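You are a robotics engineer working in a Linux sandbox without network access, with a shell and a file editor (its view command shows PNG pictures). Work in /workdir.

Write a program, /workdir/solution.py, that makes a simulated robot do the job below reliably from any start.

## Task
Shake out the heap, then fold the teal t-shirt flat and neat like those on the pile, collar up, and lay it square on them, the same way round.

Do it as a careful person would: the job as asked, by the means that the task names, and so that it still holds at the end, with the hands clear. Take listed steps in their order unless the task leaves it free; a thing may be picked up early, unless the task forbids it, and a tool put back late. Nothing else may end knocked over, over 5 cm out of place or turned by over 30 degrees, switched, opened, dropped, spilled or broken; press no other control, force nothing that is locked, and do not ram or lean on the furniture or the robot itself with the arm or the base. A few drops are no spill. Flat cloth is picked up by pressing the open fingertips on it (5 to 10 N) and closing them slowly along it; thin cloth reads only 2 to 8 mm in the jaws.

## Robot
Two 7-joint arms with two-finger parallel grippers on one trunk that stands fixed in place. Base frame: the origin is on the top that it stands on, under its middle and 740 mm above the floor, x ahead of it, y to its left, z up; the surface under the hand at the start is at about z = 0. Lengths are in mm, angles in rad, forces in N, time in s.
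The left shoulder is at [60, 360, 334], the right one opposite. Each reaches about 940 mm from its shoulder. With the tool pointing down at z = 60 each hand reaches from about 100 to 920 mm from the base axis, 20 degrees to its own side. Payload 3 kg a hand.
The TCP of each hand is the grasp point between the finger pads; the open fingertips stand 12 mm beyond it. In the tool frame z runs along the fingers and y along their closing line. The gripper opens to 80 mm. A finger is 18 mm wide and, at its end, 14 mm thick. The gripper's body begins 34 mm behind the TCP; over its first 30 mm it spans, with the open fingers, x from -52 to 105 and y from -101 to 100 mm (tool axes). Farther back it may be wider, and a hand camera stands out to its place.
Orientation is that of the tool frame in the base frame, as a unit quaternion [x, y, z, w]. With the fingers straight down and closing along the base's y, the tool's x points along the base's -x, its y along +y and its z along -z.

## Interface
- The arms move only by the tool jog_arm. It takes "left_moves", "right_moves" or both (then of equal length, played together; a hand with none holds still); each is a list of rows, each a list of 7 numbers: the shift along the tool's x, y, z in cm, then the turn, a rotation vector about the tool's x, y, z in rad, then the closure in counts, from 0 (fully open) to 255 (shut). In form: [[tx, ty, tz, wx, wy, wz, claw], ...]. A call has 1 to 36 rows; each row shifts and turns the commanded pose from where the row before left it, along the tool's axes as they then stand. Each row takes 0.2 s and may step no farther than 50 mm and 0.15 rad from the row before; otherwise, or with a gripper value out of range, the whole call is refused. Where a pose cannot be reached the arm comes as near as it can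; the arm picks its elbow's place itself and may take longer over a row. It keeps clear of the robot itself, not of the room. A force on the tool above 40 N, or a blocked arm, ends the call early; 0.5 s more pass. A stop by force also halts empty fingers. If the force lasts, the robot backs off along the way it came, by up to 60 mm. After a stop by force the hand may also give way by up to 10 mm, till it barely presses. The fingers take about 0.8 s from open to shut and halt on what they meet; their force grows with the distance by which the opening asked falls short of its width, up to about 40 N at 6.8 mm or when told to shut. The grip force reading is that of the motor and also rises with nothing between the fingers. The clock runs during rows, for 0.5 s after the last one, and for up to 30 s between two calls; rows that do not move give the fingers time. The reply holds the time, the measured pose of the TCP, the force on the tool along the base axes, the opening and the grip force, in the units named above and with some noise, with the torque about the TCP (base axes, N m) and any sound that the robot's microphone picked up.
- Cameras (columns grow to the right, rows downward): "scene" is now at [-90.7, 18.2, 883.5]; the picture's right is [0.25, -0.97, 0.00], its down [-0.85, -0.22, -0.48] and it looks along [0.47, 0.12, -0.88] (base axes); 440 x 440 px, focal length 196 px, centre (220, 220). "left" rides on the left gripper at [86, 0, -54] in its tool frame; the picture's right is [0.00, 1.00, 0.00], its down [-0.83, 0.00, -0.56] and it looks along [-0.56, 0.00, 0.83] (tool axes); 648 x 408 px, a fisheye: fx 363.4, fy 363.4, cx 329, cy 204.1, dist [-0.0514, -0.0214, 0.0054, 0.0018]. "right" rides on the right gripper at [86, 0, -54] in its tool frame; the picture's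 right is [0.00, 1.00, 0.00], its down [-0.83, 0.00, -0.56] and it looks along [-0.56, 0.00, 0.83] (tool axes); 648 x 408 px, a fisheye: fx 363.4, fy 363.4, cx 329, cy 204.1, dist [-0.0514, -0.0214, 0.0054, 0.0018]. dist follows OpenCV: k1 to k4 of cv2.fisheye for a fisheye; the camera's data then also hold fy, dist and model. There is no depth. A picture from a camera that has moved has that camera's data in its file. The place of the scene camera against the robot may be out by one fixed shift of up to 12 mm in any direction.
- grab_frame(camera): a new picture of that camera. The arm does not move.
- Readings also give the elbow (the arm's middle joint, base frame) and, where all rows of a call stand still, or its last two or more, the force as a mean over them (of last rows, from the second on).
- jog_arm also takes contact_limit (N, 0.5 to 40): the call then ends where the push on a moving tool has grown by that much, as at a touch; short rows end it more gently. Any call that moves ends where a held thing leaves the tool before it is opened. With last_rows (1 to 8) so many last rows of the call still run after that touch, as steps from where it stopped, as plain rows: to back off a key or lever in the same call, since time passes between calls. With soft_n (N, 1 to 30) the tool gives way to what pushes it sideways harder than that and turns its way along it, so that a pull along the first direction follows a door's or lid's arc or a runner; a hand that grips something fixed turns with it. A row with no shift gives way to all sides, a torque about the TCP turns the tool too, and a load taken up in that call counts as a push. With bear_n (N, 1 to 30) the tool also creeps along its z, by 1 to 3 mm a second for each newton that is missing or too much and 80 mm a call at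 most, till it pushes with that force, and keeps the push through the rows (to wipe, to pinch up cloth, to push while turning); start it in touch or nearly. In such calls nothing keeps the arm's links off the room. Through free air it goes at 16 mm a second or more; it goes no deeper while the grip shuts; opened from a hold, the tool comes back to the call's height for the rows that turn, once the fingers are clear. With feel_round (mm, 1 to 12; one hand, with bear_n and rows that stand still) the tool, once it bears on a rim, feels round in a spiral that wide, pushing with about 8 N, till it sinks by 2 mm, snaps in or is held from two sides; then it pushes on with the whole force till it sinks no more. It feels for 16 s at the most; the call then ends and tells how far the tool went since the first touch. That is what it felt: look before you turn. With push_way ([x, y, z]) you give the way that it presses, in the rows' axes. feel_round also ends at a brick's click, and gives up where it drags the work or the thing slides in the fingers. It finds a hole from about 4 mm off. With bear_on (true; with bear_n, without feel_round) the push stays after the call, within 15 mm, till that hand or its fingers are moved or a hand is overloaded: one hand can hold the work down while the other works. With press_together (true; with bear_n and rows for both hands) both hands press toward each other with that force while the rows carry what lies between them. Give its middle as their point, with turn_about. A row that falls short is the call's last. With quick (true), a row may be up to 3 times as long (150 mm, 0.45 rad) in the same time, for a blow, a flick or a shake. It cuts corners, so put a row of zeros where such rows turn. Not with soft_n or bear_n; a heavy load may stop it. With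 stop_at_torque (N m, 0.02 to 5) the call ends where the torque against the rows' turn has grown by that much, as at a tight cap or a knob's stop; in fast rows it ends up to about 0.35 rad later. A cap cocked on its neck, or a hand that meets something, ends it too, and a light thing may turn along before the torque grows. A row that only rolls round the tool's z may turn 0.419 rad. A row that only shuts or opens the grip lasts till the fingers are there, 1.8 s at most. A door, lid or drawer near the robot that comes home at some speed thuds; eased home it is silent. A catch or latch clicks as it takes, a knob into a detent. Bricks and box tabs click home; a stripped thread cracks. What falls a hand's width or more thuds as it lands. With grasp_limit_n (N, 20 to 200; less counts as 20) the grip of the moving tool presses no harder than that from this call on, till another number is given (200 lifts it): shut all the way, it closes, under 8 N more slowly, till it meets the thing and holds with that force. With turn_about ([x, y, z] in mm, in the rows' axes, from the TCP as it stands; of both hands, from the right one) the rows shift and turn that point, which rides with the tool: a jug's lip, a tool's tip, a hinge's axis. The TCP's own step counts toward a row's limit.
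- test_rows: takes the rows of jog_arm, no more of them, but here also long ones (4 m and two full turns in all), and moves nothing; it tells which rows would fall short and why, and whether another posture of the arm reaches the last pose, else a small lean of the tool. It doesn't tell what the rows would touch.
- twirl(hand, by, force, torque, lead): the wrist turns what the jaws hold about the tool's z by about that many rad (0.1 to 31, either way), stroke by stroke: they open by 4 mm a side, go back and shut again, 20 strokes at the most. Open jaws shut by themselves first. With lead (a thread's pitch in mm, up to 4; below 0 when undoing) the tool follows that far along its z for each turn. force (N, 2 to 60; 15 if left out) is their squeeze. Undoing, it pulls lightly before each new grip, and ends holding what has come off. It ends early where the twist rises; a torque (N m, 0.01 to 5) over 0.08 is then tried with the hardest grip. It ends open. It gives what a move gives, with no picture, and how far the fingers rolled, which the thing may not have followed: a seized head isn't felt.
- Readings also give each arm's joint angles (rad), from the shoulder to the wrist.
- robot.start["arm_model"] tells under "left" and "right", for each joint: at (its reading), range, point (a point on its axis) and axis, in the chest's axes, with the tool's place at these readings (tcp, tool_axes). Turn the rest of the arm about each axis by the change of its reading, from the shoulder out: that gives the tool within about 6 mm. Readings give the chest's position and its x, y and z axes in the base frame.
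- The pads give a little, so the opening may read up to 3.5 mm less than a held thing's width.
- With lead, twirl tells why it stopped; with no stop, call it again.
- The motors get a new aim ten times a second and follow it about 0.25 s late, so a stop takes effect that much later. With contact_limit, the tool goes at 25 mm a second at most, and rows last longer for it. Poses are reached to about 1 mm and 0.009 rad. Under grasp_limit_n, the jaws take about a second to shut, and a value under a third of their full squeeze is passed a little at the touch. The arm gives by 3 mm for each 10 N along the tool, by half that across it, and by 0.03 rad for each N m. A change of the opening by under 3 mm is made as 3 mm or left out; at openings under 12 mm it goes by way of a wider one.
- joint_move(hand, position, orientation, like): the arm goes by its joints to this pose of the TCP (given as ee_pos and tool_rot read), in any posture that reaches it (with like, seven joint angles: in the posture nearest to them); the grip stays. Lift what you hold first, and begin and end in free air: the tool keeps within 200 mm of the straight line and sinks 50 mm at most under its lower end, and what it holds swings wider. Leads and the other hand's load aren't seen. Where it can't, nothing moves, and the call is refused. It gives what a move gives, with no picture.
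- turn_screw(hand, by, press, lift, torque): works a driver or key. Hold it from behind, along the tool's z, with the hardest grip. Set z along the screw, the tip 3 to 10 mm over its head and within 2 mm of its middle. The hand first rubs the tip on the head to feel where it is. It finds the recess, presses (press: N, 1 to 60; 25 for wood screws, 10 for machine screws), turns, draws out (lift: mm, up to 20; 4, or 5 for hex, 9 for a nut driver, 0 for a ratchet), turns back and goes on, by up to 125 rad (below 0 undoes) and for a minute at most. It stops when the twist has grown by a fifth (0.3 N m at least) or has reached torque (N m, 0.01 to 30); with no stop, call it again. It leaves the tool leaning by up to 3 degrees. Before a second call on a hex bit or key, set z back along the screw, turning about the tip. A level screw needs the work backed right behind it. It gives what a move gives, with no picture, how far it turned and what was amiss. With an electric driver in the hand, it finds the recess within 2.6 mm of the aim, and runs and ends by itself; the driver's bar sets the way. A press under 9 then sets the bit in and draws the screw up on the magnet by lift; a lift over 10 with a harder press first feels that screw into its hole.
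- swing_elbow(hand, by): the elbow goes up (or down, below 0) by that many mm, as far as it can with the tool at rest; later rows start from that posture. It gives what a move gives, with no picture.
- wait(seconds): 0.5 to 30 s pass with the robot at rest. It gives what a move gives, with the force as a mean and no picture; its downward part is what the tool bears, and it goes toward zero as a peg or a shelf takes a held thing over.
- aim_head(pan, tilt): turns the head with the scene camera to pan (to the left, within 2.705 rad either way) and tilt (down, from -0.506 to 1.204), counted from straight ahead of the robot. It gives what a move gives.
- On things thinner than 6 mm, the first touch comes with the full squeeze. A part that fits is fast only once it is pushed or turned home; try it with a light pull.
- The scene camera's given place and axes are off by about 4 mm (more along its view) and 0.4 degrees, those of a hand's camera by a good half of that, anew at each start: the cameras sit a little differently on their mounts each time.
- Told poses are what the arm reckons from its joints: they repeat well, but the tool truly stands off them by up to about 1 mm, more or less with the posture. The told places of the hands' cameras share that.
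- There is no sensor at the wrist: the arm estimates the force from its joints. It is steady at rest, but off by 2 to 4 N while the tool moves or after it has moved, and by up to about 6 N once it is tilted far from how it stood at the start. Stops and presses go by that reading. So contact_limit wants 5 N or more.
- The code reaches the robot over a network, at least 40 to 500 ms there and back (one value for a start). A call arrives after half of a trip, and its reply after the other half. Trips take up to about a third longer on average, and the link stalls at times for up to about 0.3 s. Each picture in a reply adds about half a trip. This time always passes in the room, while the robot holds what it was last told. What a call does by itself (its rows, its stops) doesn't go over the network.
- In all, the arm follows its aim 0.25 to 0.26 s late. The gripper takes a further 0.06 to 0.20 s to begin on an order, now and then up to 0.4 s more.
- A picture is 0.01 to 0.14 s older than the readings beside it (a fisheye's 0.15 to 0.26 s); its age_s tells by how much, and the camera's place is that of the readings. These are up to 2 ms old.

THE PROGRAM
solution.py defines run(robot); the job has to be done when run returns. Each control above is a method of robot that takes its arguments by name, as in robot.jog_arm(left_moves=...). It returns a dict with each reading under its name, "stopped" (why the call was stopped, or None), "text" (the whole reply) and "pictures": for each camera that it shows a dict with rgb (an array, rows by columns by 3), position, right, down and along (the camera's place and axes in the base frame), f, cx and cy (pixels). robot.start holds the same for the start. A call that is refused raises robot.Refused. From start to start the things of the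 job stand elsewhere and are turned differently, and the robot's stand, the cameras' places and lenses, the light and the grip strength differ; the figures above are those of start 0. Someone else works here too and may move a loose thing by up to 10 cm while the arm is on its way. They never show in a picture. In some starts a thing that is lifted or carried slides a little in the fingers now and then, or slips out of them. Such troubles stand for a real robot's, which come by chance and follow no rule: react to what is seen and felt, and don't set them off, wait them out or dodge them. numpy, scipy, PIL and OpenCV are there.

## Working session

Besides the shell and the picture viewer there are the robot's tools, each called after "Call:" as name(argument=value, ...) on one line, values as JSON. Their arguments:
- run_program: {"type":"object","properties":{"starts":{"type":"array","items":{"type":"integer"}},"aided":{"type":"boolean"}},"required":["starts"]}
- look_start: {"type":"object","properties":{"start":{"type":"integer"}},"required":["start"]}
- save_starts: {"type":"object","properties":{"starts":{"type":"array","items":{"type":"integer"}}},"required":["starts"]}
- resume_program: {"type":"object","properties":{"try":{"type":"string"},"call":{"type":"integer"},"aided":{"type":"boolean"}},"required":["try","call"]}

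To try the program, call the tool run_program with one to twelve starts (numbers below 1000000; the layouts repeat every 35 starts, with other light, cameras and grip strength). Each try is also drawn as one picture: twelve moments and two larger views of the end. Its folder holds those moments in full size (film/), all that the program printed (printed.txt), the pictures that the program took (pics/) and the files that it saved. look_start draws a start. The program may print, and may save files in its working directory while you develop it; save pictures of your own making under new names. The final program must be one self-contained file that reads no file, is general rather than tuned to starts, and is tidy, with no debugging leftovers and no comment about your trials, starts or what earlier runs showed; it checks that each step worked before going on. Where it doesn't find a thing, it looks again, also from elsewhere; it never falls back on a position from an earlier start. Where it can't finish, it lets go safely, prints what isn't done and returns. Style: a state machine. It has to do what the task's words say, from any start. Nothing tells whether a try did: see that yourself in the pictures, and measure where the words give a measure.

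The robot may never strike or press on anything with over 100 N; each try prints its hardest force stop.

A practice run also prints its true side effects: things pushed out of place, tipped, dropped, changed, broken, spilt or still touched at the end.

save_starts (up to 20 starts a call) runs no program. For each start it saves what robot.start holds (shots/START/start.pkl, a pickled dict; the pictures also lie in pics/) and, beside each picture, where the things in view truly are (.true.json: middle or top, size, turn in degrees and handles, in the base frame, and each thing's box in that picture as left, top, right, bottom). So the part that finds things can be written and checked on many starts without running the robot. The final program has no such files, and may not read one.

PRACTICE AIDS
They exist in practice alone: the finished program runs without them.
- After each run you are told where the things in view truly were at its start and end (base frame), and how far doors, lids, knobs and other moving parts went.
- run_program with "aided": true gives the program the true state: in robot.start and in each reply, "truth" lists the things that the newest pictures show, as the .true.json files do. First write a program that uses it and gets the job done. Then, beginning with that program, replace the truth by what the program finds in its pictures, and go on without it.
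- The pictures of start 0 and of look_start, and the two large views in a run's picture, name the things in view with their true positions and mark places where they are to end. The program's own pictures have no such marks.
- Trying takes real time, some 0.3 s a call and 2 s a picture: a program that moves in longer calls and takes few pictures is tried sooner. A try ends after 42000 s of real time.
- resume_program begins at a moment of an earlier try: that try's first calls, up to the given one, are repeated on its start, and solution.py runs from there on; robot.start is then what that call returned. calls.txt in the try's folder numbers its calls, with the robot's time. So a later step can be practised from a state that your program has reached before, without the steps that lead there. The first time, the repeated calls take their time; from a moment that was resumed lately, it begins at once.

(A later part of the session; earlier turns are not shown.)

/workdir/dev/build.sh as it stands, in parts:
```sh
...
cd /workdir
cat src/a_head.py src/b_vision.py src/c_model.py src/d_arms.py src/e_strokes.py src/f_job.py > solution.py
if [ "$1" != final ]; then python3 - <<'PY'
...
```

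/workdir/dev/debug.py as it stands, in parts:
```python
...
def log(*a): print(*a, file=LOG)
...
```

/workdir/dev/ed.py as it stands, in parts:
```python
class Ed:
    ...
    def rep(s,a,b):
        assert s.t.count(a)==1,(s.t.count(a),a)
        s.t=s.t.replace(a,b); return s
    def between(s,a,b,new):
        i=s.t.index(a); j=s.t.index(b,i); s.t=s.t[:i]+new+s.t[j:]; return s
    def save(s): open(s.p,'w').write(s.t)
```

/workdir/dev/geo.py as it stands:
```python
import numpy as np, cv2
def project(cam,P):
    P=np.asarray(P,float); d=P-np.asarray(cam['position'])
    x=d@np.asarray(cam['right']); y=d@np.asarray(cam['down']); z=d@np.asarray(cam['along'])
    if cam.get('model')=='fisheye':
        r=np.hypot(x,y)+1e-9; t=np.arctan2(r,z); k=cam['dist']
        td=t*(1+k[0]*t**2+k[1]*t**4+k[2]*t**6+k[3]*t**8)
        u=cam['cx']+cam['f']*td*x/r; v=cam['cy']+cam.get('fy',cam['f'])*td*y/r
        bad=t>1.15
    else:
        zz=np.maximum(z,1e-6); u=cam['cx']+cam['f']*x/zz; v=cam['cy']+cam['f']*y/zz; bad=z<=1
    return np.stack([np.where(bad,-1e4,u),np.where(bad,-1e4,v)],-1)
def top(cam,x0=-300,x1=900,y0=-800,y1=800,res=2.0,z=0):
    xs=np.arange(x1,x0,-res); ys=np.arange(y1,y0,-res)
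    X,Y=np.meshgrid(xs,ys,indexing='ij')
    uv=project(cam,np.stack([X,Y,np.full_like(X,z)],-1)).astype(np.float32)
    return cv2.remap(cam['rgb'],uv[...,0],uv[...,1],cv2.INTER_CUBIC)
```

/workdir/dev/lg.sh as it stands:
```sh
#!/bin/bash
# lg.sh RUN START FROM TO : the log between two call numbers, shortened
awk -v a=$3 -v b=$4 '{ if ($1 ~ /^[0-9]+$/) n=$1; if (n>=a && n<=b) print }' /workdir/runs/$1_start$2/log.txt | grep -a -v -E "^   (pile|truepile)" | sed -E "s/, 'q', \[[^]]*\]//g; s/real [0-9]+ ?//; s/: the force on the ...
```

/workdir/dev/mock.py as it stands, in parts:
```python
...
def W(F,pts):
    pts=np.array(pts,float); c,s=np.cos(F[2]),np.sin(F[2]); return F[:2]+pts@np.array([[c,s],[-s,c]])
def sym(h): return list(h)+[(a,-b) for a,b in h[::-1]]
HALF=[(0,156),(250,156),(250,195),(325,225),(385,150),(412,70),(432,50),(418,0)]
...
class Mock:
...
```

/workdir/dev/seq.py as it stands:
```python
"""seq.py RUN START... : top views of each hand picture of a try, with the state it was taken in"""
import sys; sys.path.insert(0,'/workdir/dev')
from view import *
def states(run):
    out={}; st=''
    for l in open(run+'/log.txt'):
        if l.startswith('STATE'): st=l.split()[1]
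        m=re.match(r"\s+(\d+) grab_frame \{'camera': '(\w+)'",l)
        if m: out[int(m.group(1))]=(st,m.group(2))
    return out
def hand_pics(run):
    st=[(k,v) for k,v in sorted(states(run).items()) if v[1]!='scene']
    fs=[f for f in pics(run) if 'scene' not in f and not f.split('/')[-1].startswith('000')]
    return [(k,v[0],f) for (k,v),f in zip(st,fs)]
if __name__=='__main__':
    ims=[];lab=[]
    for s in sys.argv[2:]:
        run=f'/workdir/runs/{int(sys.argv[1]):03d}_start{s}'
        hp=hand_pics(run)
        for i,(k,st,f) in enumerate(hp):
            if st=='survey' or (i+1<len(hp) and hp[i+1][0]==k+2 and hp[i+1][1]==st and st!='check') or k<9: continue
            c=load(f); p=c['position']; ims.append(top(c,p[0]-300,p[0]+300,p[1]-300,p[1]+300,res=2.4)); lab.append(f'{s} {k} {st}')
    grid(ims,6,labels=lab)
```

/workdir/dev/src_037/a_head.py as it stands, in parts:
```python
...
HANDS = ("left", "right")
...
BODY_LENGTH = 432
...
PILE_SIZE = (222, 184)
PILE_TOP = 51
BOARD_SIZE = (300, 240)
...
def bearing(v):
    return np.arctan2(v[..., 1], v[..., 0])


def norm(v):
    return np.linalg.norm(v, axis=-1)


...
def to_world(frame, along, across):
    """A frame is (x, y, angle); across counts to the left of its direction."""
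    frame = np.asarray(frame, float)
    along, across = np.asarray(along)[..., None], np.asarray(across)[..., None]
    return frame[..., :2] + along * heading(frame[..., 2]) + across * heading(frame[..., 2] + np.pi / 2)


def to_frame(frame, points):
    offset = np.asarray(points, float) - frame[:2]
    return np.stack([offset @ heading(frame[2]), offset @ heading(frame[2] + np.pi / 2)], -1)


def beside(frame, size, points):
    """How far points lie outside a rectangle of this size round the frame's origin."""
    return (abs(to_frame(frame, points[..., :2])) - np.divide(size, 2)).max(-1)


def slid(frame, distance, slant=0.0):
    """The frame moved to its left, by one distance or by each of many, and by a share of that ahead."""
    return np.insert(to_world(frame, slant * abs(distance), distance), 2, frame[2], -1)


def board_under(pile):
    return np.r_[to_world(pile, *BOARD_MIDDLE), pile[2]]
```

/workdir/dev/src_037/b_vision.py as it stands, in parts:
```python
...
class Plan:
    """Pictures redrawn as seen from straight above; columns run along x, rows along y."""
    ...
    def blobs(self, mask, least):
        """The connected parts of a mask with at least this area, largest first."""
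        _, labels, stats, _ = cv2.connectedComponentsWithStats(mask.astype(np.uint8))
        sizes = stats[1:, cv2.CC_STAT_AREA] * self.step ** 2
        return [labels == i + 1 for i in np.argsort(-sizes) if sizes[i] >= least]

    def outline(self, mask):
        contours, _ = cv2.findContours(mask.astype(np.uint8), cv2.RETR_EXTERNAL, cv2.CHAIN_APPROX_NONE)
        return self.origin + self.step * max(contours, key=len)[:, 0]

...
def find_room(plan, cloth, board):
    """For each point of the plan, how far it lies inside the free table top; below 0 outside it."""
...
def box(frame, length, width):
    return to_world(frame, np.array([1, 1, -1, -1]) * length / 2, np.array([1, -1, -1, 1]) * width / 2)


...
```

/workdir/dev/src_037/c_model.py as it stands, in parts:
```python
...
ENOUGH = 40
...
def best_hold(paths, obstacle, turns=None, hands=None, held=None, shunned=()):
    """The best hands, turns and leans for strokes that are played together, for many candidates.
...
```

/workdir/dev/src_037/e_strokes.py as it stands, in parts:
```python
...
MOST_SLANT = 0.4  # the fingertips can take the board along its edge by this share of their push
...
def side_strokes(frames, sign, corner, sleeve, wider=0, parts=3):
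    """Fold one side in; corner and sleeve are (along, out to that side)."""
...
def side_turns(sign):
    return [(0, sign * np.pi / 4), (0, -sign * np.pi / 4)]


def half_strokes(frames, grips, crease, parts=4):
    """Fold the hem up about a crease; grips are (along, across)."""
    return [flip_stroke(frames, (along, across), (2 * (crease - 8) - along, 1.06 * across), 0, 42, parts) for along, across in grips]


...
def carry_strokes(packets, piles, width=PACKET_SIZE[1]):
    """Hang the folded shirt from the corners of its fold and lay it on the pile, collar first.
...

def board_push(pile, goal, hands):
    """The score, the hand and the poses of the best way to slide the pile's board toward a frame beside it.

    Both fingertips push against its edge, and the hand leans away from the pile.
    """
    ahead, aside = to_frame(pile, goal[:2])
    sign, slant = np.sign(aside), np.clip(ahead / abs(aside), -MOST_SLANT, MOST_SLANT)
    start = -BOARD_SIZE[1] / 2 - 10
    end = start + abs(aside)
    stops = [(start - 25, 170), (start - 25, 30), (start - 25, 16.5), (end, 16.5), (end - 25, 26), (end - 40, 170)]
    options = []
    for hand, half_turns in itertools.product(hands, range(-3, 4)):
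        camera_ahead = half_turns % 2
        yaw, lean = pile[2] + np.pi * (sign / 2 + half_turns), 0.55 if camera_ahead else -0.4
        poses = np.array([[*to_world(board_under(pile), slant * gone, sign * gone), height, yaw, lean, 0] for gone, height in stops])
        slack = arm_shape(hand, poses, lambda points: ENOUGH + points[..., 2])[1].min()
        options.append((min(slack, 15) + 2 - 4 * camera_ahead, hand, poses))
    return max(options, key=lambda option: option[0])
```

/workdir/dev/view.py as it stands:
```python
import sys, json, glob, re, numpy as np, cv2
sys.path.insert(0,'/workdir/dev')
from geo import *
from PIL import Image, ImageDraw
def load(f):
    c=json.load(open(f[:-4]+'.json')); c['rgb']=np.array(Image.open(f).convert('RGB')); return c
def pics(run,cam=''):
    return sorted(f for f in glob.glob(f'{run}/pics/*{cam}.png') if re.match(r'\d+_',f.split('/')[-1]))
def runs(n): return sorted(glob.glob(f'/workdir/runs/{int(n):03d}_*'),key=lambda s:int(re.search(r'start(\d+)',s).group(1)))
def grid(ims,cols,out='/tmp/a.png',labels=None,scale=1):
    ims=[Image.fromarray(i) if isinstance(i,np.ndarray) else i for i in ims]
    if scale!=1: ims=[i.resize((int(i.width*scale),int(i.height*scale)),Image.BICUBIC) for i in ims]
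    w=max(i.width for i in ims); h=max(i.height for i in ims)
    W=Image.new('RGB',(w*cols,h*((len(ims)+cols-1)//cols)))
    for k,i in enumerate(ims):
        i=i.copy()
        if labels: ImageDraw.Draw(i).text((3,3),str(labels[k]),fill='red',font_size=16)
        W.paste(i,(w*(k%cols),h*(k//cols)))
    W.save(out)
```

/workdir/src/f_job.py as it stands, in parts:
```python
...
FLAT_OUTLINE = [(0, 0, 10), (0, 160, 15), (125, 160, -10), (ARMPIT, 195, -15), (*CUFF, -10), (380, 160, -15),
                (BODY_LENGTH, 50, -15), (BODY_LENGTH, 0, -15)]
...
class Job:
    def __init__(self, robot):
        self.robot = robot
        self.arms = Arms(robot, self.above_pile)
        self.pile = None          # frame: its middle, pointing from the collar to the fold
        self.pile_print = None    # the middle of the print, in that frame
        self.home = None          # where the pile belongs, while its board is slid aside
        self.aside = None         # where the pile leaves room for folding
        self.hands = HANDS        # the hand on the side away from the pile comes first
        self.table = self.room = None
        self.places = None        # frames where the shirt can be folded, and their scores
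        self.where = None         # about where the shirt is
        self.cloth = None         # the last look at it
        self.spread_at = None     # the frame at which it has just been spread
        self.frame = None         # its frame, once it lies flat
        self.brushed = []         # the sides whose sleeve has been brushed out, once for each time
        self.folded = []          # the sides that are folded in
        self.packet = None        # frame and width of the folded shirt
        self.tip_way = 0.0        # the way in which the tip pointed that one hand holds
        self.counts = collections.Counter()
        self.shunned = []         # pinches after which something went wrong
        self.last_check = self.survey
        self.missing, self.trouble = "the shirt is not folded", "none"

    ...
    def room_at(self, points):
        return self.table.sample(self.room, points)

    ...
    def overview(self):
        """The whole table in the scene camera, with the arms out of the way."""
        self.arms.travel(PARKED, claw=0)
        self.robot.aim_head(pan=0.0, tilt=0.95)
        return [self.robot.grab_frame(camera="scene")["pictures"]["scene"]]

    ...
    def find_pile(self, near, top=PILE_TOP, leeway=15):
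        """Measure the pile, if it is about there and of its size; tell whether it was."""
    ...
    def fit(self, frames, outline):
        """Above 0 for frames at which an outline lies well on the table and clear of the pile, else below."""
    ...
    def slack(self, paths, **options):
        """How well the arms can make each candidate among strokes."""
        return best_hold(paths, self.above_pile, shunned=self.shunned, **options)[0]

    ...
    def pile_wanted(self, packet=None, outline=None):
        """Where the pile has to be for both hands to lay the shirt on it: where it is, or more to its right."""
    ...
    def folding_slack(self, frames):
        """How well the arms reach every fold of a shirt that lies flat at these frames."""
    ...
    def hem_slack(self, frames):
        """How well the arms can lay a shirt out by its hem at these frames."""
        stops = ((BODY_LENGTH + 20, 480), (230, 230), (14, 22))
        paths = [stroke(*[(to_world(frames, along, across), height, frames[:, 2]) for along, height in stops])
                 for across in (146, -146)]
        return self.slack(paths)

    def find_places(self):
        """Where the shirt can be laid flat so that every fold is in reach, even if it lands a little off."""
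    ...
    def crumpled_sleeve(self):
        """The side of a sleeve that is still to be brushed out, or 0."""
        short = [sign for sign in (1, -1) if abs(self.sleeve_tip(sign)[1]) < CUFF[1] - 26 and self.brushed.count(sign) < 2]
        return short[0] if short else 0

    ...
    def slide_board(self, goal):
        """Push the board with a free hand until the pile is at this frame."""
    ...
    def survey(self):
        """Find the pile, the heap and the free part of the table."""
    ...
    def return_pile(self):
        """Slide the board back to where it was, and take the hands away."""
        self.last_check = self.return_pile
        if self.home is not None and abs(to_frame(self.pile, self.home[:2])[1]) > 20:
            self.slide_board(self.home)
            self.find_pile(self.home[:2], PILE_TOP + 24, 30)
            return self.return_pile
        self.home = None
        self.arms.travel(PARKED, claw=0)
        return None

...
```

```bash
cd /workdir && dev/lg.sh 037 91 309 321 200 | grep -v "hold \["; python3 - <<'EOF'
import sys,re,glob
# effect of each brush on the sleeve's reach
for run in ('036','037'):
  for d in sorted(glob.glob(f'/workdir/runs/{run}_start*')):
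    T=open(d+'/log.txt',errors='ignore').read().split('STATE ')
    for i,t in enumerate(T):
        if t.startswith('brush_sleeve') and i+1<len(T):
            f=lambda t:[re.sub(r'\s+',' ',x) for x in re.findall(r'sleeve \[([^\]]*)\]',t)[:2]]
            print(d.split('/')[-1],t.split()[2],f(T[i-1]),'->',f(T[i+1]),T[i+2].split()[0] if i+2<len(T) else '')
EOF
```

```text
 309 grab_frame {'camera': 'left'} 
 sleeve [315. 179.]
 sleeve [ 313. -227.]
 sleeve [315. 179.]
 sleeve [ 313. -227.]
STATE brush_sleeve call 309 t 969.6 
 sleeve [315. 179.]
 sleeve [ 313. -227.]
 310 jog 22 t 975.7 ('l', [594, 34, 112], 80.0, [3, 0, 1]) ('r', [397, -124, 109], 79.4, [0, 0, 4]) 
 311 joint_move {'hand': 'left', 'position': [561.12380158736, 8.367137028757206, 110.0], 'like': [0.6118583597960069, 0.0, 0.0, 2.6, -0.1, 0.3, -1.6567362821077882], 'orientation': [0.892395946448349
 312 joint_move {'hand': 'right', 'position': [428.8959424650039, -98.94452716446246, 110.0], 'like': [0.6158530674351357, 0.0, 0.0, 2.6, -0.1, 0.3, -0.007144944250862206], 'orientation': [-0.30591329
 313 jog 1 t 979.3 ('l', [561, 8, 110], 80.0, [2, -1, 2]) ('r', [429, -99, 110], 79.4, [1, -2, 2]) 
 314 test_rows every row is in reach
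 315 jog 3 t 981.0 ('r', [429, -99, 21], 36.0, [1, 1, 3]) 
 316 jog 36 t 986.6 stopped in row 25 (right hand)('r', [430, -99, 16], 36.0, [0, 0, 5]) 
 317 jog 6 t 988.4 ('l', [561, 8, 18], 35.6, [2, 0, 1]) ('r', [430, -99, 15], 36.0, [0, -1, 8]) 
 318 jog 13 t 991.5 ('l', [679, 142, 19], 35.6, [-2, -5, 8]) 
 319 jog 3 t 992.7 ('l', [680, 144, 107], 35.6, [2, 0, 0]) ('r', [429, -99, 107], 36.0, [0, 1, 1]) 
STATE assess call 319 t 992.7 
 320 jog 22 t 998.5 ('l', [501, 84, 516], 80.0, [3, -2, -1]) ('r', [341, -539, 382], 80.0, [0, 1, 2]) 
 321 grab_frame {'camera': 'left'} 
 sleeve [300. 197.]
 sleeve [ 273. -219.]
STATE turn_over call 321 t 998.5 
 search [ 500. -100. 2.33] 29.5 cpu 6.6
036_start102 81 ['330. 184.', ' 287. -191.'] -> ['311. 187.', ' 280. -198.'] brush_sleeve
036_start102 93 ['311. 187.', ' 280. -198.'] -> ['314. 182.', ' 277. -206.'] fold_side
037_start135 88 ['293. 175.', ' 303. -237.'] -> ['293. 174.', ' 308. -232.'] brush_sleeve
037_start135 100 ['293. 174.', ' 308. -232.'] -> ['290. 180.', ' 304. -239.'] turn_over
037_start84 118 ['321. 227.', ' 330. -189.'] -> ['321. 227.', ' 316. -244.'] fold_side
037_start84 324 ['324. 239.', ' 339. -181.'] -> ['324. 240.', ' 328. -234.'] 
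037_start85 211 ['324. 181.', ' 301. -221.'] -> ['316. 235.', ' 300. -221.'] 
037_start87 127 ['322. 179.', ' 318. -197.'] -> ['317. 243.', ' 314. -204.'] 
037_start91 96 ['325. 191.', ' 320. -234.'] -> ['312. 187.', ' 314. -229.'] brush_sleeve
037_start91 110 ['312. 187.', ' 314. -229.'] -> ['314. 191.', ' 311. -231.'] fold_side
037_start91 309 ['315. 179.', ' 313. -227.'] -> ['300. 197.', ' 273. -219.'] turn_over
```

```bash
cd /workdir && cat > dev/jobs.py <<'EOF'
import sys,pickle,glob; sys.path.insert(0,'/workdir/dev')
from mock import Mock
from armdata import *
np.set_printoptions(precision=2,suppress=True,linewidth=200)
def job_at(run,call):
    d='/workdir/runs/'+run; job=Job(Mock(0))
    job.__dict__.update(pickle.load(open(sorted(glob.glob(d+'/job_*.pkl'))[1],'rb')))
    job.table=plan=Plan([pickle.load(open(d+'/overview.pkl','rb'))],(400,0),800,0.0,5.0)
    heap=min(plan.blobs(plan.teal,8000),key=lambda b:norm(plan.points[b].mean(0)-job.where))
    job.room=find_room(plan,heap,beside(board_under(job.pile),BOARD_SIZE,plan.points)<20)
    job.__dict__.update(pickle.load(open(d+'/job_%03d.pkl'%call,'rb')))
    return job
EOF
cat > /tmp/t.py <<'EOF'
import sys; sys.path.insert(0,'/workdir/dev')
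from jobs import *
for r,c,t in [('036_start102',81,(330,184)),('036_start102',81,(287,-191)),('037_start135',88,(293,175)),('037_start84',118,(330,-189)),('037_start84',324,(339,-181)),('037_start85',211,(324,181)),('037_start87',127,(322,179)),('037_start91',96,(325,191)),('037_start91',309,(315,179))]:
    j=job_at(r,c); print(r,c,j.room_at(to_world(j.frame,*t)).round(),j.room_at(to_world(j.frame,325,225*np.sign(t[1]))).round(),j.frame,j.places[0][0])
EOF
python3 /tmp/t.py
```

```text
036_start102 81 60.0 48.0 [197.05  39.36  -0.46] [193.58  32.57  -0.3 ]
036_start102 81 196.0 181.0 [197.05  39.36  -0.46] [193.58  32.57  -0.3 ]
037_start135 88 75.0 25.0 [233.86 101.08  -0.38] [227.61  84.91  -0.53]
037_start84 118 265.0 235.0 [285.05 123.79  -0.46] [276.95 126.39  -0.49]
037_start84 324 255.0 230.0 [304.07 123.8   -0.51] [271.13 122.09  -0.51]
037_start85 211 85.0 65.0 [228.07  43.51  -0.51] [225.98  35.26  -0.5 ]
037_start87 127 155.0 110.0 [498.8  212.05  -1.84] [271.52 122.28  -0.52]
037_start91 96 91.0 84.0 [308.6  260.82  -0.96] [309.1  259.86  -0.97]
037_start91 309 91.0 74.0 [305.89 243.65  -0.95] [304.79 288.09  -0.95]
```

```bash
cd /workdir && cat > /tmp/t.py <<'EOF'
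import sys; sys.path.insert(0,'/workdir/dev')
from seq import hand_pics,load,top,grid
from jobs import *
ims=[];lab=[]
for r,cs,t in [('036_start102',(81,93,105),(330,184)),('037_start135',(88,100,112),(293,175)),('037_start91',(96,110,124),(325,191)),('037_start91',(309,321),(315,179)),('037_start85',(211,),(324,181))]:
    j=job_at(r,cs[0]); p=to_world(j.frame,310,150); hp=hand_pics('/workdir/runs/'+r)
    for c in cs:
        k,st,f=min(hp,key=lambda h:abs(h[0]-c))
        ims.append(top(load(f),p[0]-150,p[0]+150,p[1]-150,p[1]+150,res=1.0)); lab.append(f'{r[9:]} {k}')
grid(ims,4,labels=lab)
EOF
python3 /tmp/t.py
```

```text
(no output)
```

View /tmp/a.png

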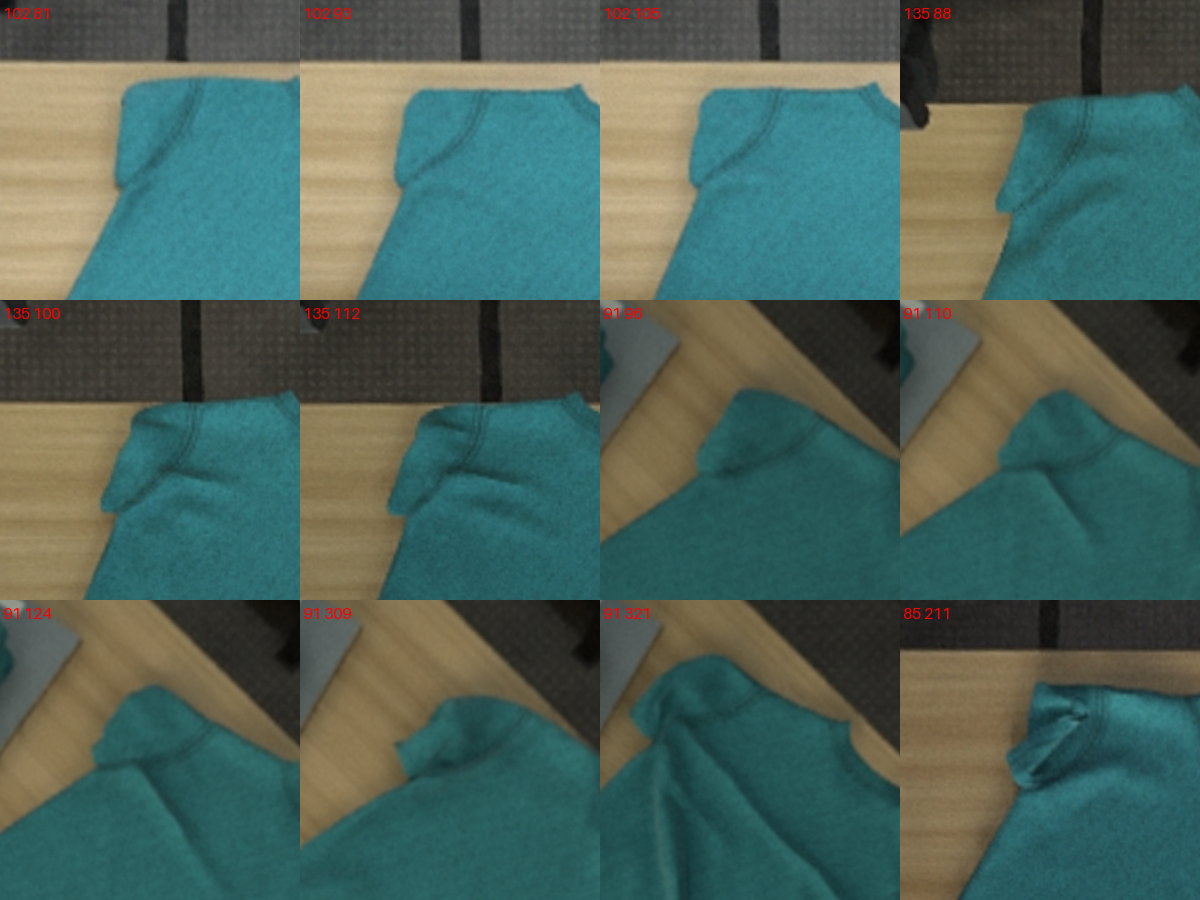

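```bash
cd /workdir && python3 - <<'EOF'
import sys; sys.path.insert(0,'dev')
from ed import Ed
e=Ed('src/e_strokes.py')
e.between('def board_push','    options = []','''def board_push(pile, goal, hands):
    """The score, the hand and the poses of the best way to slide the pile's board toward a frame.

    Both fingertips push against the edge that faces away from it, and the hand leans away from the pile.
    """
    quarters = round((bearing(goal - pile) - pile[2]) / (np.pi / 2))
    turn = (0, 0, quarters * np.pi / 2)
    board = board_under(pile) + turn
    distance, aside = to_frame(pile + turn, goal[:2])
    slant = np.clip(aside / distance, -MOST_SLANT, MOST_SLANT)
    start = -BOARD_SIZE[quarters % 2] / 2 - 10
    end = start + distance
    stops = [(start - 25, 170), (start - 25, 30), (start - 25, 16.5), (end, 16.5), (end - 25, 26), (end - 40, 170)]
''')
e.rep('''        yaw, lean = pile[2] + np.pi * (sign / 2 + half_turns), 0.55 if camera_ahead else -0.4
        poses = np.array([[*to_world(board_under(pile), slant * gone, sign * gone), height, yaw, lean, 0] for gone, height in stops])
''','''        yaw, lean = board[2] + np.pi * half_turns, 0.55 if camera_ahead else -0.4
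        poses = np.array([[*to_world(board, gone, slant * gone), height, yaw, lean, 0] for gone, height in stops])
''')
e.save()
e=Ed('src/f_job.py')
e.rep("and self.brushed.count(sign) < 2]","and sign not in self.brushed]")
e.rep("has been brushed out, once for each time","has been brushed out")
e.rep("abs(to_frame(self.pile, self.home[:2])[1]) > 20:","norm(self.home[:2] - self.pile[:2]) > 28:")
e.rep('''            self.slide_board(self.home)
            self.find_pile(self.home[:2], PILE_TOP + 24, 30)
''','''            self.slide_board(self.home)
            self.find_pile(self.pile[:2], PILE_TOP + 24, 30)
''')
e.save()
EOF
cat > /tmp/t.py <<'EOF'
import sys; sys.path.insert(0,'/workdir/dev')
from jobs import *
old={}; exec(''.join(open(f'/workdir/dev/src_037/{n}.py').read() for n in ('a_head','b_vision','c_model','d_arms','e_strokes')),old)
A=np.array
for p,g in [((489,214,.19),(370,405,.07)),((370,412,.15),(490,208,.15)),((630,159,-.77),(560,90,-.8))]:
    a=board_push(A(p),A(g),HANDS); b=old['board_push'](A(p),A(g),HANDS); print(a[:2],b[:2],abs(a[2]-b[2]).max())
for p,g in [((454,426,.16),(370,405,.07)),((330,400,.1),(370,405,.07)),((580,480,0),(530,480,0)),((490,480,0),(530,480,0)),((590,60,-.8),(560,90,-.8)),((530,120,-.8),(560,90,-.8)),((435,510,-.33),(395,525,0)),((355,540,-.33),(395,525,0))]:
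    a=board_push(A(p),A(g),HANDS); print(p,g,round(a[0]),a[1],a[2][2])
EOF
python3 /tmp/t.py; grep -h -a -B0 "truepile" runs/03[67]_*/log.txt | head -0; for d in runs/03[4567]_*; do if grep -a -q "STATE return_pile" $d/log.txt; then echo $d $(grep -a truepile $d/log.txt | sed -n '1p;$p') $(grep -a "   pile" $d/log.txt | sed -n '1p;$p' | sed 's/frame.*//'); fi; done
```

```text
(17, 'right') (17, 'right') 5.684341886080802e-14
(17, 'left') (17, 'left') 1.1368683772161603e-13
(17, 'left') (17, 'left') 0.0
(454, 426, 0.16) (370, 405, 0.07) 17 left [642.66 468.36  16.5   -2.98  -0.4    0.  ]
(330, 400, 0.1) (370, 405, 0.07) -104 right [154.73 373.87  16.5    0.1   -0.4    0.  ]
(580, 480, 0) (530, 480, 0) -22 left [773.   476.    16.5   -3.14  -0.4    0.  ]
(490, 480, 0) (530, 480, 0) -150 right [313.   476.    16.5    3.14   0.55   0.  ]
(590, 60, -0.8) (560, 90, -0.8) 17 right [723.53 -79.35  16.5    2.34  -0.4    0.  ]
(530, 120, -0.8) (560, 90, -0.8) 17 right [401.88 242.3   16.5   -0.8   -0.4    0.  ]
(435, 510, -0.33) (395, 525, 0) 13 left [614.56 438.64  16.5   -0.33   0.55   0.  ]
(355, 540, -0.33) (395, 525, 0) -61 left [187.98 598.61  16.5   -0.33  -0.4    0.  ]
runs/034_start37 truepile [542.0, 146.0] 33.0 truepile [551.0, 134.0] 49.0 pile [542.15 142.1 -1.01] pile [560.41 127.43 -0.67]
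runs/034_start50 truepile [428.0, 483.0] 101.0 truepile [427.0, 470.0] 106.0 pile [428.73 478.88 0.2 ] pile [433.27 464.83 0.21]
runs/034_start53 truepile [436.0, 348.0] 96.0 truepile [436.0, 348.0] 96.0 pile [435.02 346.57 0.11] pile [433.22 347.5 0.11]
runs/034_start56 truepile [555.0, 192.0] 53.0 truepile [560.0, 193.0] 64.0 pile [554.01 190.12 -0.63] pile [566.23 187.58 -0.44]
runs/034_start58 truepile [475.0, 467.0] 104.0 truepile [474.0, 460.0] 108.0 pile [475.04 462.8 0.25] pile [474.06 454.84 0.32]
runs/034_start65 truepile [395.0, 525.0] 71.0 truepile [400.0, 514.0] 75.0 pile [394.57 520.71 -0.32] pile [403.76 498.96 -0.25]
runs/034_start66 truepile [444.0, 311.0] 75.0 truepile [444.0, 311.0] 75.0 pile [441.84 308.28 -0.26] pile [441.58 308.57 -0.26]
runs/034_start68 truepile [431.0, 392.0] 82.0 truepile [431.0, 392.0] 82.0 pile [431.57 392.14 -0.14] pile [431.49 392.46 -0.14]
runs/034_start69 truepile [443.0, 372.0] 114.0 truepile [447.0, 365.0] 117.0 pile [442.15 368.61 0.42] pile [461.11 362.96 0.54]
runs/036_start100 truepile [395.0, 525.0] 71.0 truepile [401.0, 519.0] 73.0 pile [394.31 522.72 -0.34] pile [399.25 514.99 -0.3 ]
runs/036_start71 truepile [560.0, 90.0] 44.0 truepile [563.0, 87.0] 48.0 pile [557.57 87.31 -0.81] pile [564.02 82.36 -0.73]
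runs/036_start76 truepile [432.0, 236.0] 81.0 truepile [436.0, 234.0] 85.0 pile [434.82 231.82 -0.15] pile [448.72 233.81 -0.08]
runs/036_start77 truepile [508.0, 458.0] 75.0 truepile [505.0, 460.0] 79.0 pile [509.03 456.65 -0.27] pile [513.86 456.17 -0.2 ]
runs/036_start78 truepile [384.0, 358.0] 82.0 truepile [388.0, 361.0] 85.0 pile [387.99 357.07 -0.13] pile [399.35 358.05 -0. ]
runs/036_start80 truepile [448.0, 275.0] 83.0 truepile [448.0, 275.0] 83.0 pile [448.45 275.07 -0.12] pile [445.52 274.58 -0.12]
runs/037_start106 truepile [560.0, 90.0] 44.0 truepile [560.0, 84.0] 48.0 pile [554.88 84.46 -0.81] pile [563.03 82.73 -0.71]
runs/037_start118 truepile [370.0, 405.0] 94.0 truepile [448.0, 424.0] 102.0 pile [369.53 406.84 0.07] pile [453.81 426.26 0.16]
runs/037_start137 truepile [386.0, 377.0] 97.0 truepile [385.0, 374.0] 100.0 pile [388.62 376.65 0.12] pile [395.14 368.22 0.18]
```

```bash
cd /workdir && python3 - <<'EOF'
import sys; sys.path.insert(0,'dev')
from ed import Ed
e=Ed('src/e_strokes.py')
e.between('    Both fingertips push against the edge','    slant = np.clip(aside','''    Both fingertips push against the edge that faces away from it, which also turns that edge
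    into their line. The hand leans away from the pile.
    """
    quarters = round((bearing(goal - pile) - pile[2]) / (np.pi / 2))
    turn = (0, 0, quarters * np.pi / 2 + np.clip(goal[2] - pile[2], -0.15, 0.15))
    board = board_under(pile) + turn
    distance, aside = to_frame(pile + turn, goal[:2])
''')
e.save()
e=Ed('src/f_job.py')
e.rep("norm(self.home[:2] - self.pile[:2]) > 28:","(abs(to_frame(self.pile, self.home[:2])) > (35, 20)).any():")
e.save()
EOF
dev/lg.sh 037 106 20 34 200 | grep -v "hold \["; dev/lg.sh 037 106 106 118 250 | grep -v "grab"; dev/lg.sh 037 89 10 20 220
```

```text
 20 grab_frame {'camera': 'left'} 
 search [221.96 70.16 -0.63] 5.7 cpu 9.2
STATE shake call 20 t 69.4 
 search [420. 140. -1.57] 50.0 cpu 1.0
 21 jog 11 t 82.5 ('l', [340, 540, 379], 80.0, [1, -2, 0]) 
 22 jog 29 t 89.0 ('r', [419, 140, 607], 4.4, [0, -2, -1]) 
 23 jog 8 t 91.2 ('r', [418, 140, 607], 4.4, [1, 0, -1]) 
 24 jog 16 t 95.0 ('r', [421, -263, 132], 4.1, [0, 0, 0]) 
STATE take_far_tip call 24 t 95.0 
 25 jog 13 t 98.3 ('l', [500, 40, 345], 80.0, [0, 0, 0]) 
 26 grab_frame {'camera': 'left'} 
 27 jog 6 t 100.4 ('l', [369, 83, 110], 80.0, [1, -1, 0]) 
 28 jog 3 t 101.6 ('l', [370, 84, 22], 40.0, [0, -1, 1]) 
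 29 jog 36 t 105.9 stopped in row 19 (left hand)('l', [371, 83, 20], 39.8, [0, 0, 3]) 
 30 jog 8 t 109.6 ('l', [371, 83, 19], 3.9, [-1, -2, 5]) 
STATE spread call 30 t 109.6 
 search [555.97 -84.1 2.49] 23.4 cpu 1.0
 31 jog 15 t 113.9 stopped in row 14 (right hand): the held thing left the tool('l', [675, 71, 377], 3.7, [-1, -1, -3]) ('r', [446, -270, 380], 0.0, [2, 0, 1]) 
TROUBLE stopped in row 14 (right hand): the held thing left the tool
STATE recover call 31 t 113.9 
 32 jog 1 t 115.3 ('r', [446, -270, 380], 40.0, [2, 0, 1]) 
 33 jog 1 t 116.1 ('r', [446, -270, 380], 40.0, [2, 0, 1]) 
STATE make_room call 33 t 116.1 
 search [221.96 70.16 -0.63] 5.7 cpu 8.5
STATE shake call 33 t 116.1 
 search [ 411.54 -149.83 1.57] 49.6 cpu 0.9
 34 jog 20 t 130.0 ('r', [340, -540, 380], 80.0, [-1, -2, 0]) 
 sides [1] [[88, 91, 92, 93, 93], [155, 159, 162, 230, 184]] collar [[441, 43], [439, -43]]
STATE fold_side call 106 t 319.7 
 sleeve [ 321. -233.]
 hold [-24.17] {'left': ([ 242.76, -163.43, 16. , -1.11, 0.4 , 0. ]), 'right': ([179.28, 145.1 , 16. , 2.03, 0. , 0. ])}
 107 jog 22 t 325.4 ('l', [326, -100, 218], 79.8, [1, -1, 1]) ('r', [207, 142, 148], 79.8, [2, 0, 0]) {'left hand out of reach, approached as far as the arm can': 'row 19 (row 19: the arm would meet the other arm; short by 13.0 mm and 0.017 rad)'}
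TROUBLE a hand fell short of its way
STATE recover call 107 t 325.4 
 108 jog 1 t 326.6 ('l', [326, -100, 218], 39.8, [1, -1, 1]) ('r', [207, 143, 148], 39.8, [2, 0, 0]) 
 109 jog 2 t 327.6 ('l', [326, -100, 218], 39.8, [1, -1, 1]) ('r', [207, 142, 200], 39.8, [0, -1, 0]) 
 110 joint_move {'hand': 'left', 'position': [340.0, 540.0, 380.0], 'like': [-0.5713374798336268, 0.0, 0.0, 2.6, -0.1, 0.3, -0.2713374798336268], 'orientation': [-0.14943813247359922, 0.9887710779360424, 0.0, 0.0]}
 111 joint_move {'hand': 'right', 'position': [340.0, -540.0, 380.0], 'like': [-0.5713374798336268, 0.0, 0.0, 2.6, -0.1, 0.3, -0.2713374798336268], 'orientation': [0.14943813247359922, 0.9887710779360424, 0.0, -0.0]}
STATE check_sides call 111 t 333.0 
 112 jog 13 t 336.3 ('l', [447, 35, 514], 79.8, [0, 0, -1]) ('r', [341, -538, 380], 79.8, [1, -2, 1]) 
 113 joint_move {'hand': 'left', 'position': [446.6, 34.6, 513.6], 'like': [0.6996538601793469, 0.0, 0.0, 2.6, -0.1, 0.3, 0.6996538601793469], 'orientation': [0.0, 0.9747941070689433, 0.0, -0.22310636213174548]}
 sides [1] [[87, 90, 92, 93, 92], [155, 159, 162, 228, 180]] collar [[439, 43], [437, -43]]
STATE fold_side call 114 t 337.5 
 sleeve [ 322. -232.]
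 hold [-23.68] {'left': ([ 243.09, -163.91, 16. , -1.11, 0.4 , 0. ]), 'right': ([179.86, 145.68, 16. , 2.03, 0. , 0. ])}
 115 jog 34 t 347.1 ('l', [242, -162, 109], 79.8, [1, -2, 1]) ('r', [178, 145, 110], 79.8, [0, -3, 0]) 
 116 test_rows every row is in reach
 117 jog 3 t 348.9 ('l', [243, -163, 22], 36.6, [-1, -2, 2]) ('r', [180, 145, 20], 36.3, [3, -2, 1]) 
 118 jog 36 t 354.1 stopped in row 23 (left hand)('l', [244, -164, 18], 36.6, [1, -3, 3]) ('r', [180, 146, 14], 36.3, [2, -2, 0]) 
 10 jog 36 t 38.7 ('r', [409, 215, 26], 40.0, [0, -2, 6]) 
 11 jog 36 t 42.8 stopped in row 17 (right hand)('r', [410, 216, 26], 40.0, [0, -2, 4]) 
 12 jog 8 t 50.6 ('r', [409, 214, 25], 8.3, [1, -1, 7]) 
STATE make_room call 12 t 50.6 
 search [213.31 -42.73 0.4 ] 28.9 cpu 9.4
STATE shake call 12 t 50.6 
 search [420. 140. -1.57] 50.0 cpu 1.0
 hold [38.15] {'right': ([420. , 140. , 610. , 3.14, 0.3 , 0.42])}
 13 jog 1 t 61.9 ('l', [341, 539, 379], 80.1, [0, 0, 0]) 
 14 jog 13 t 65.1 ('r', [419, 138, 607], 7.3, [0, 0, -1]) 
 15 jog 8 t 67.4 ('r', [420, 138, 607], 7.3, [0, 0, 0]) 
 16 jog 16 t 71.3 ('r', [420, -260, 128], 7.3, [0, 2, 2]) 
STATE take_far_tip call 16 t 71.3 
 17 jog 13 t 74.6 ('l', [499, 40, 344], 80.1, [0, 0, 0]) 
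 18 grab_frame {'camera': 'left'} 
 hold [16.29] {'left': ([ 355.42, -104.53, 18. , -0.4 , -0.17, 0. ]), 'right': ([ 420.1, -259.7, 128.5, 0. , 0.4, 0. ])}
 19 jog 9 t 77.1 ('l', [390, -78, 206], 80.1, [0, 0, 1]) {'left hand out of reach, approached as far as the arm can': 'row 7 (row 7: the arm would meet the other arm; short by 20.0 mm and 0.035 rad)'}
TROUBLE a hand fell short of its way
STATE recover call 19 t 77.1 
 20 jog 1 t 78.4 ('l', [390, -78, 206], 40.0, [0, 0, 0]) 
```

```bash
cd /workdir && cat > /tmp/t.py <<'EOF'
import sys; sys.path.insert(0,'/workdir/dev')
from jobs import *
import armdata, geo
from mock import W,sym,HALF
from view import grid
armdata.HOPELESS=-1000
m=Mock(11); job=Job(m); job.survey(); print(job.pile,job.aside,job.where)
ims=[]
for p in (job.pile,job.aside):
    job.pile=p; print(job.find_places()); F,S=job.places; f=F[:1]
    print(f,S[0],job.fit(f,FLAT_OUTLINE),job.hem_slack(f),job.folding_slack(f),job.pile_wanted())
    im=geo.top(m.start['pictures']['scene'],-400,900,-900,900,res=3).copy()
    px=lambda p:np.stack([(900-p[...,1])/3,(900-p[...,0])/3],-1).round().astype(np.int32)
    cv2.polylines(im,[px(W(f[0],sym(HALF)))],True,(255,0,0),1)
    cv2.polylines(im,[px(box(board_under(p),*BOARD_SIZE))],True,(255,0,0),1)
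    cv2.polylines(im,[px(job.table.outline(job.room>0))],True,(0,0,255),1)
    ims.append(im)
grid(ims,2)
EOF
python3 /tmp/t.py
```

```text
[310.92 174.93  -0.  ] [310.92 174.93  -0.  ] [ 232.27 -130.41]
-99.96984823316241
[[103.33 -96.01  -0.5 ]] -120.47493859031856 [-12.95] [-56.9] [-117.95] [310.64  14.93  -0.  ]
-99.96984823316241
[[103.33 -96.01  -0.5 ]] -120.47493859031856 [-12.95] [-56.9] [-117.95] [310.64  14.93  -0.  ]
```

View /tmp/a.png

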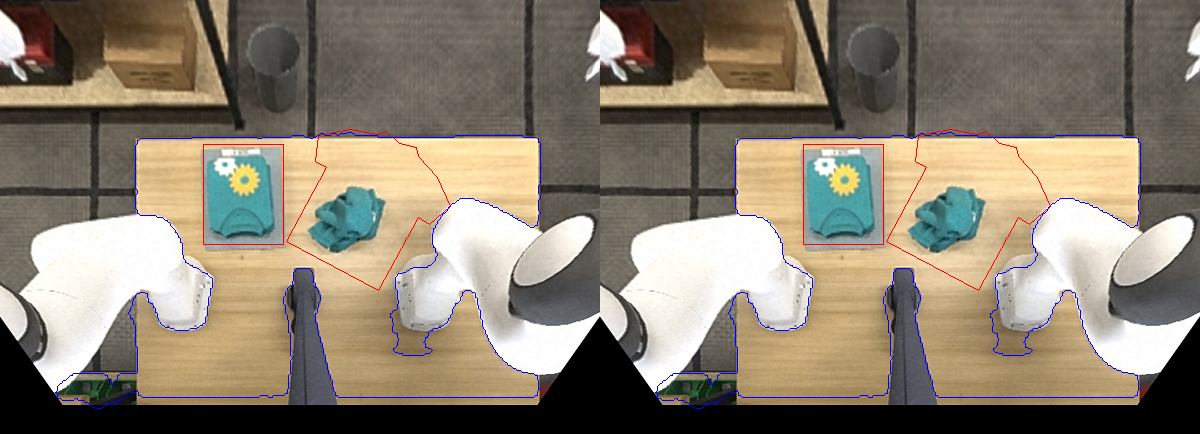

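```bash
cd /workdir && cat > /tmp/t.py <<'EOF'
import sys; sys.path.insert(0,'/workdir/dev')
from jobs import *
import armdata, geo
armdata.HOPELESS=-1000
m=Mock(11); job=Job(m); job.survey(); home=job.pile.copy()
for d in range(40,260,30):
    p=slid(home,np.array([d]))[0]; print(d,round(board_push(home,p,HANDS)[0]),[round(board_push(p,home,[h])[0]) for h in HANDS],job.room_at(box(p,*PILE_SIZE)).min().round())
def parts(f):
    fold=204; pile=job.pile_wanted()
    carry=carry_strokes(np.c_[to_world(f,fold,0),f[:,2]],pile)
    packet = to_world(f[:, None], np.linspace(fold, BODY_LENGTH, 5).repeat(2), np.tile((0.5, -0.5), 5) * 180)
    return np.c_[job.fit(f,FLAT_OUTLINE),job.hem_slack(f),np.minimum(2 * beside(board_under(pile), BOARD_SIZE, packet).min(-1) - 40, ENOUGH),job.slack([p[:,:8] for p in carry],hands=HANDS),job.slack([p[:,:3] for p in carry],hands=HANDS),job.slack(half_strokes(f,[(10,66),(10,-66)],fold)),*(job.slack(side_strokes(f,s,(14,146),(330,205)),turns=side_turns(s)) for s in (1,-1))]
job.pile=slid(home,np.array([200]))[0]
print(job.find_places(),job.pile_wanted()); F,S=job.places; print(F[:3]); print('fit hem beside carry lift half s+ s-'); print(parts(F[:3]).round())
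F=np.array(list(itertools.product(range(160,420,20),range(-260,300,20),np.radians(np.arange(-100,101,10)))))
F=F[job.fit(F,FLAT_OUTLINE)>-60]; print(len(F))
P=np.vstack([parts(F[i:i+500]) for i in range(0,len(F),500)])
s=P[:,[1,4,5,6,7]].min(1)+P[:,0]
for i in np.argsort(-s)[:8]: print(F[i],P[i].round())
for x in (311,350,390):
  piles=np.array([(x,y,0) for y in (175,100,50,0,-50)],float)
  print(x,best_hold([p[:,6:] for p in carry_strokes(piles,piles)],lambda p:2*p[...,2],hands=HANDS)[0].round())
EOF
python3 /tmp/t.py
```

```text
40 13 [-47, -111] 62.0
70 13 [-47, -167] 33.0
100 13 [-47, -225] 7.0
130 13 [-47, -282] -21.0
160 13 [-47, -339] -43.0
190 13 [-47, -397] -55.0
220 13 [-47, -455] -56.0
250 13 [-47, -512] -65.0
-95.56872495432005 [310.64  14.93  -0.  ]
[[ 102.2   -77.94   -0.53]
 [  97.55  -87.72   -0.46]
 [  92.98 -114.17   -0.38]]
fit hem beside carry lift half s+ s-
[[ -9. -51. -52. -69. -52. -71.  -1. -40.]
 [-11. -43. -61. -53. -41. -70.  -6. -50.]
 [-12. -38. -45. -89. -65. -63.  -9. -62.]]
674
[300.   140.    -1.75] [  -1.   -3. -105.  -80.  -54.  -50.    2.  -51.]
[320.   140.    -1.75] [  -7.   13. -105.  -82.  -46.  -50.   17.  -50.]
[320.   160.    -1.75] [ -11.   16. -145.  -83.  -15.  -52.   31.  -40.]
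[320.   120.    -1.75] [ -7.  12. -95. -84. -56. -21.   4. -58.]
[300.   160.    -1.75] [  -1.    1. -145.  -82.  -33.  -64.   17.  -50.]
[280.   140.    -1.57] [  -6.  -11. -130.  -77.  -54.  -63.   27.  -58.]
[320.   180.    -1.75] [  -6.    6. -185.  -78.  -14.  -56.   37.  -63.]
[ 340.   -180.      1.75] [ -21.   23. -191.  -59.  -12.  -50.  -48.   37.]
311 [-67.  -8.   9.  14.   9.]
350 [-43. -15.  22.  26.  22.]
390 [-28.  21.  14.  26.  14.]
```

```bash
cd /workdir && for d in runs/03[67]_*; do grep -a "   sides" $d/log.txt | uniq | sed "s/^ */${d#runs/} /; s/_start/ /; s/sides //; s/, / /g; s/collar.*//" ; done | awk '{k=$1" "$2; if (k==p) printf "  | %s", substr($0,length(k)+2); else printf "\n%s", $0; p=k}' | cut -c1-200; echo; grep -a "   packet" runs/03[67]_*/log.txt | uniq | sed 's/runs.//; s/.log.txt: *packet//' | awk '!s[$1]++' | tr '\n' ' '
```

```text
036 100 [1] [[79 79 79 79 79] [159 159 161 237 179]]   | [1 -1] [[89 88 85 82 82] [89 88 88 88 89]] 
036 102 [1] [[86 90 89 88 88] [163 155 154 221 144]]   | [1 -1] [[83 91 92 91 91] [86 90 91 89 88]]   | [1 -1] [[84 91 92 91 90] [86 91 91 88 88]]   | [1 -1] [[95 91 85 -500 -500] [90 90 93 -500 -500]
036 71 [1] [[89 91 92 91 94] [158 162 164 228 174]]   | [1 -1] [[86 91 94 93 95] [85 83 85 85 86]] 
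036 72 [1] [[96 91 84 80 75] [156 164 167 231 142]]   | [1 -1] [[93 91 86 81 77] [94 95 91 92 94]] 
036 73 [1] [[78 82 83 83 85] [157 157 156 222 176]]   | [1 -1] [[82 87 87 86 87] [82 84 85 89 91]] 
036 75 [1] [[82 87 88 86 90] [161 159 164 228 199]]   | [1 -1] [[80 87 89 87 90] [81 82 84 83 83]] 
036 76 [1] [[68 74 78 80 84] [160 162 168 227 184]]   | [1 -1] [[82 86 87 85 86] [83 84 88 90 94]] 
036 77 [1] [[75 86 91 92 93] [160 162 167 230 194]]   | [1 -1] [[76 89 93 94 93] [76 81 83 81 82]] 
036 78 [1] [[81 82 83 85 88] [158 161 166 232 186]]   | [1 -1] [[90 92 92 92 92] [88 92 90 90 90]] 
036 79 [1] [[69 81 85 89 95] [158 156 157 210 164]]   | [1 -1] [[79 88 89 88 88] [78 88 89 92 101]] 
036 80 [1] [[70 78 82 85 90] [160 157 158 213 188]]   | [1 -1] [[78 83 86 83 84] [80 82 88 92 85]] 
036 83 [1] [[77 78 80 81 80] [158 159 161 231 187]]   | [1 -1] [[81 84 84 83 81] [82 81 82 83 84]] 
037 106 [1] [[88 91 92 93 93] [155 159 162 230 184]]   | [1] [[87 90 92 93 92] [155 159 162 228 180]]   | [1 -1] [[83 90 93 95 95] [81 81 81 80 82]] 
037 118 [1] [[82 83 82 83 83] [158 164 169 230 186]]   | [1 -1] [[83 86 85 86 85] [84 84 87 84 85]] 
037 137 [1] [[75 75 66 64 61] [159 163 170 234 189]]   | [1] [[74 78 77 75 73] [160 159 163 216 192]]   | [1 -1] [[83 85 81 79 75] [86 85 86 87 86]] 
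037 84 [1] [[87 89 87 88 87] [157 159 161 240 194]]   | [1 -1] [[83 85 85 87 86] [83 85 85 81 81]] 
037 85 [1] [[75 79 80 82 79] [165 162 165 222 160]]   | [1 -1] [[82 86 86 85 80] [85 87 93 94 96]] 
037 86 [1] [[87 86 85 85 85] [160 165 170 235 197]]   | [1 -1] [[84 84 84 84 83] [83 88 91 93 95]] 
037 91 [1] [[78 78 80 77 78] [157 156 156 230 184]]   | [1 -1] [[87 89 89 81 78] [84 83 80 82 85]] 

036_start100 [218. 189.] 036_start71 [215. 189.] 036_start72 [222. 193.] 036_start73 [217. 183.] 036_start75 [218. 180.] 036_start76 [211. 182.] 036_start77 [221. 190.] 036_start78 [219. 191.] 036_start79 [221. 190.] 036_start80 [214. 185.] 036_start83 [213. 174.] 037_start106 [216. 188.] 037_start118 [215. 187.] 037_start137 [214. 177.] 037_start84 [222. 178.] 037_start85 [214. 189.] 037_start86 [210. 184.] 037_start91 [217. 175.] 
```

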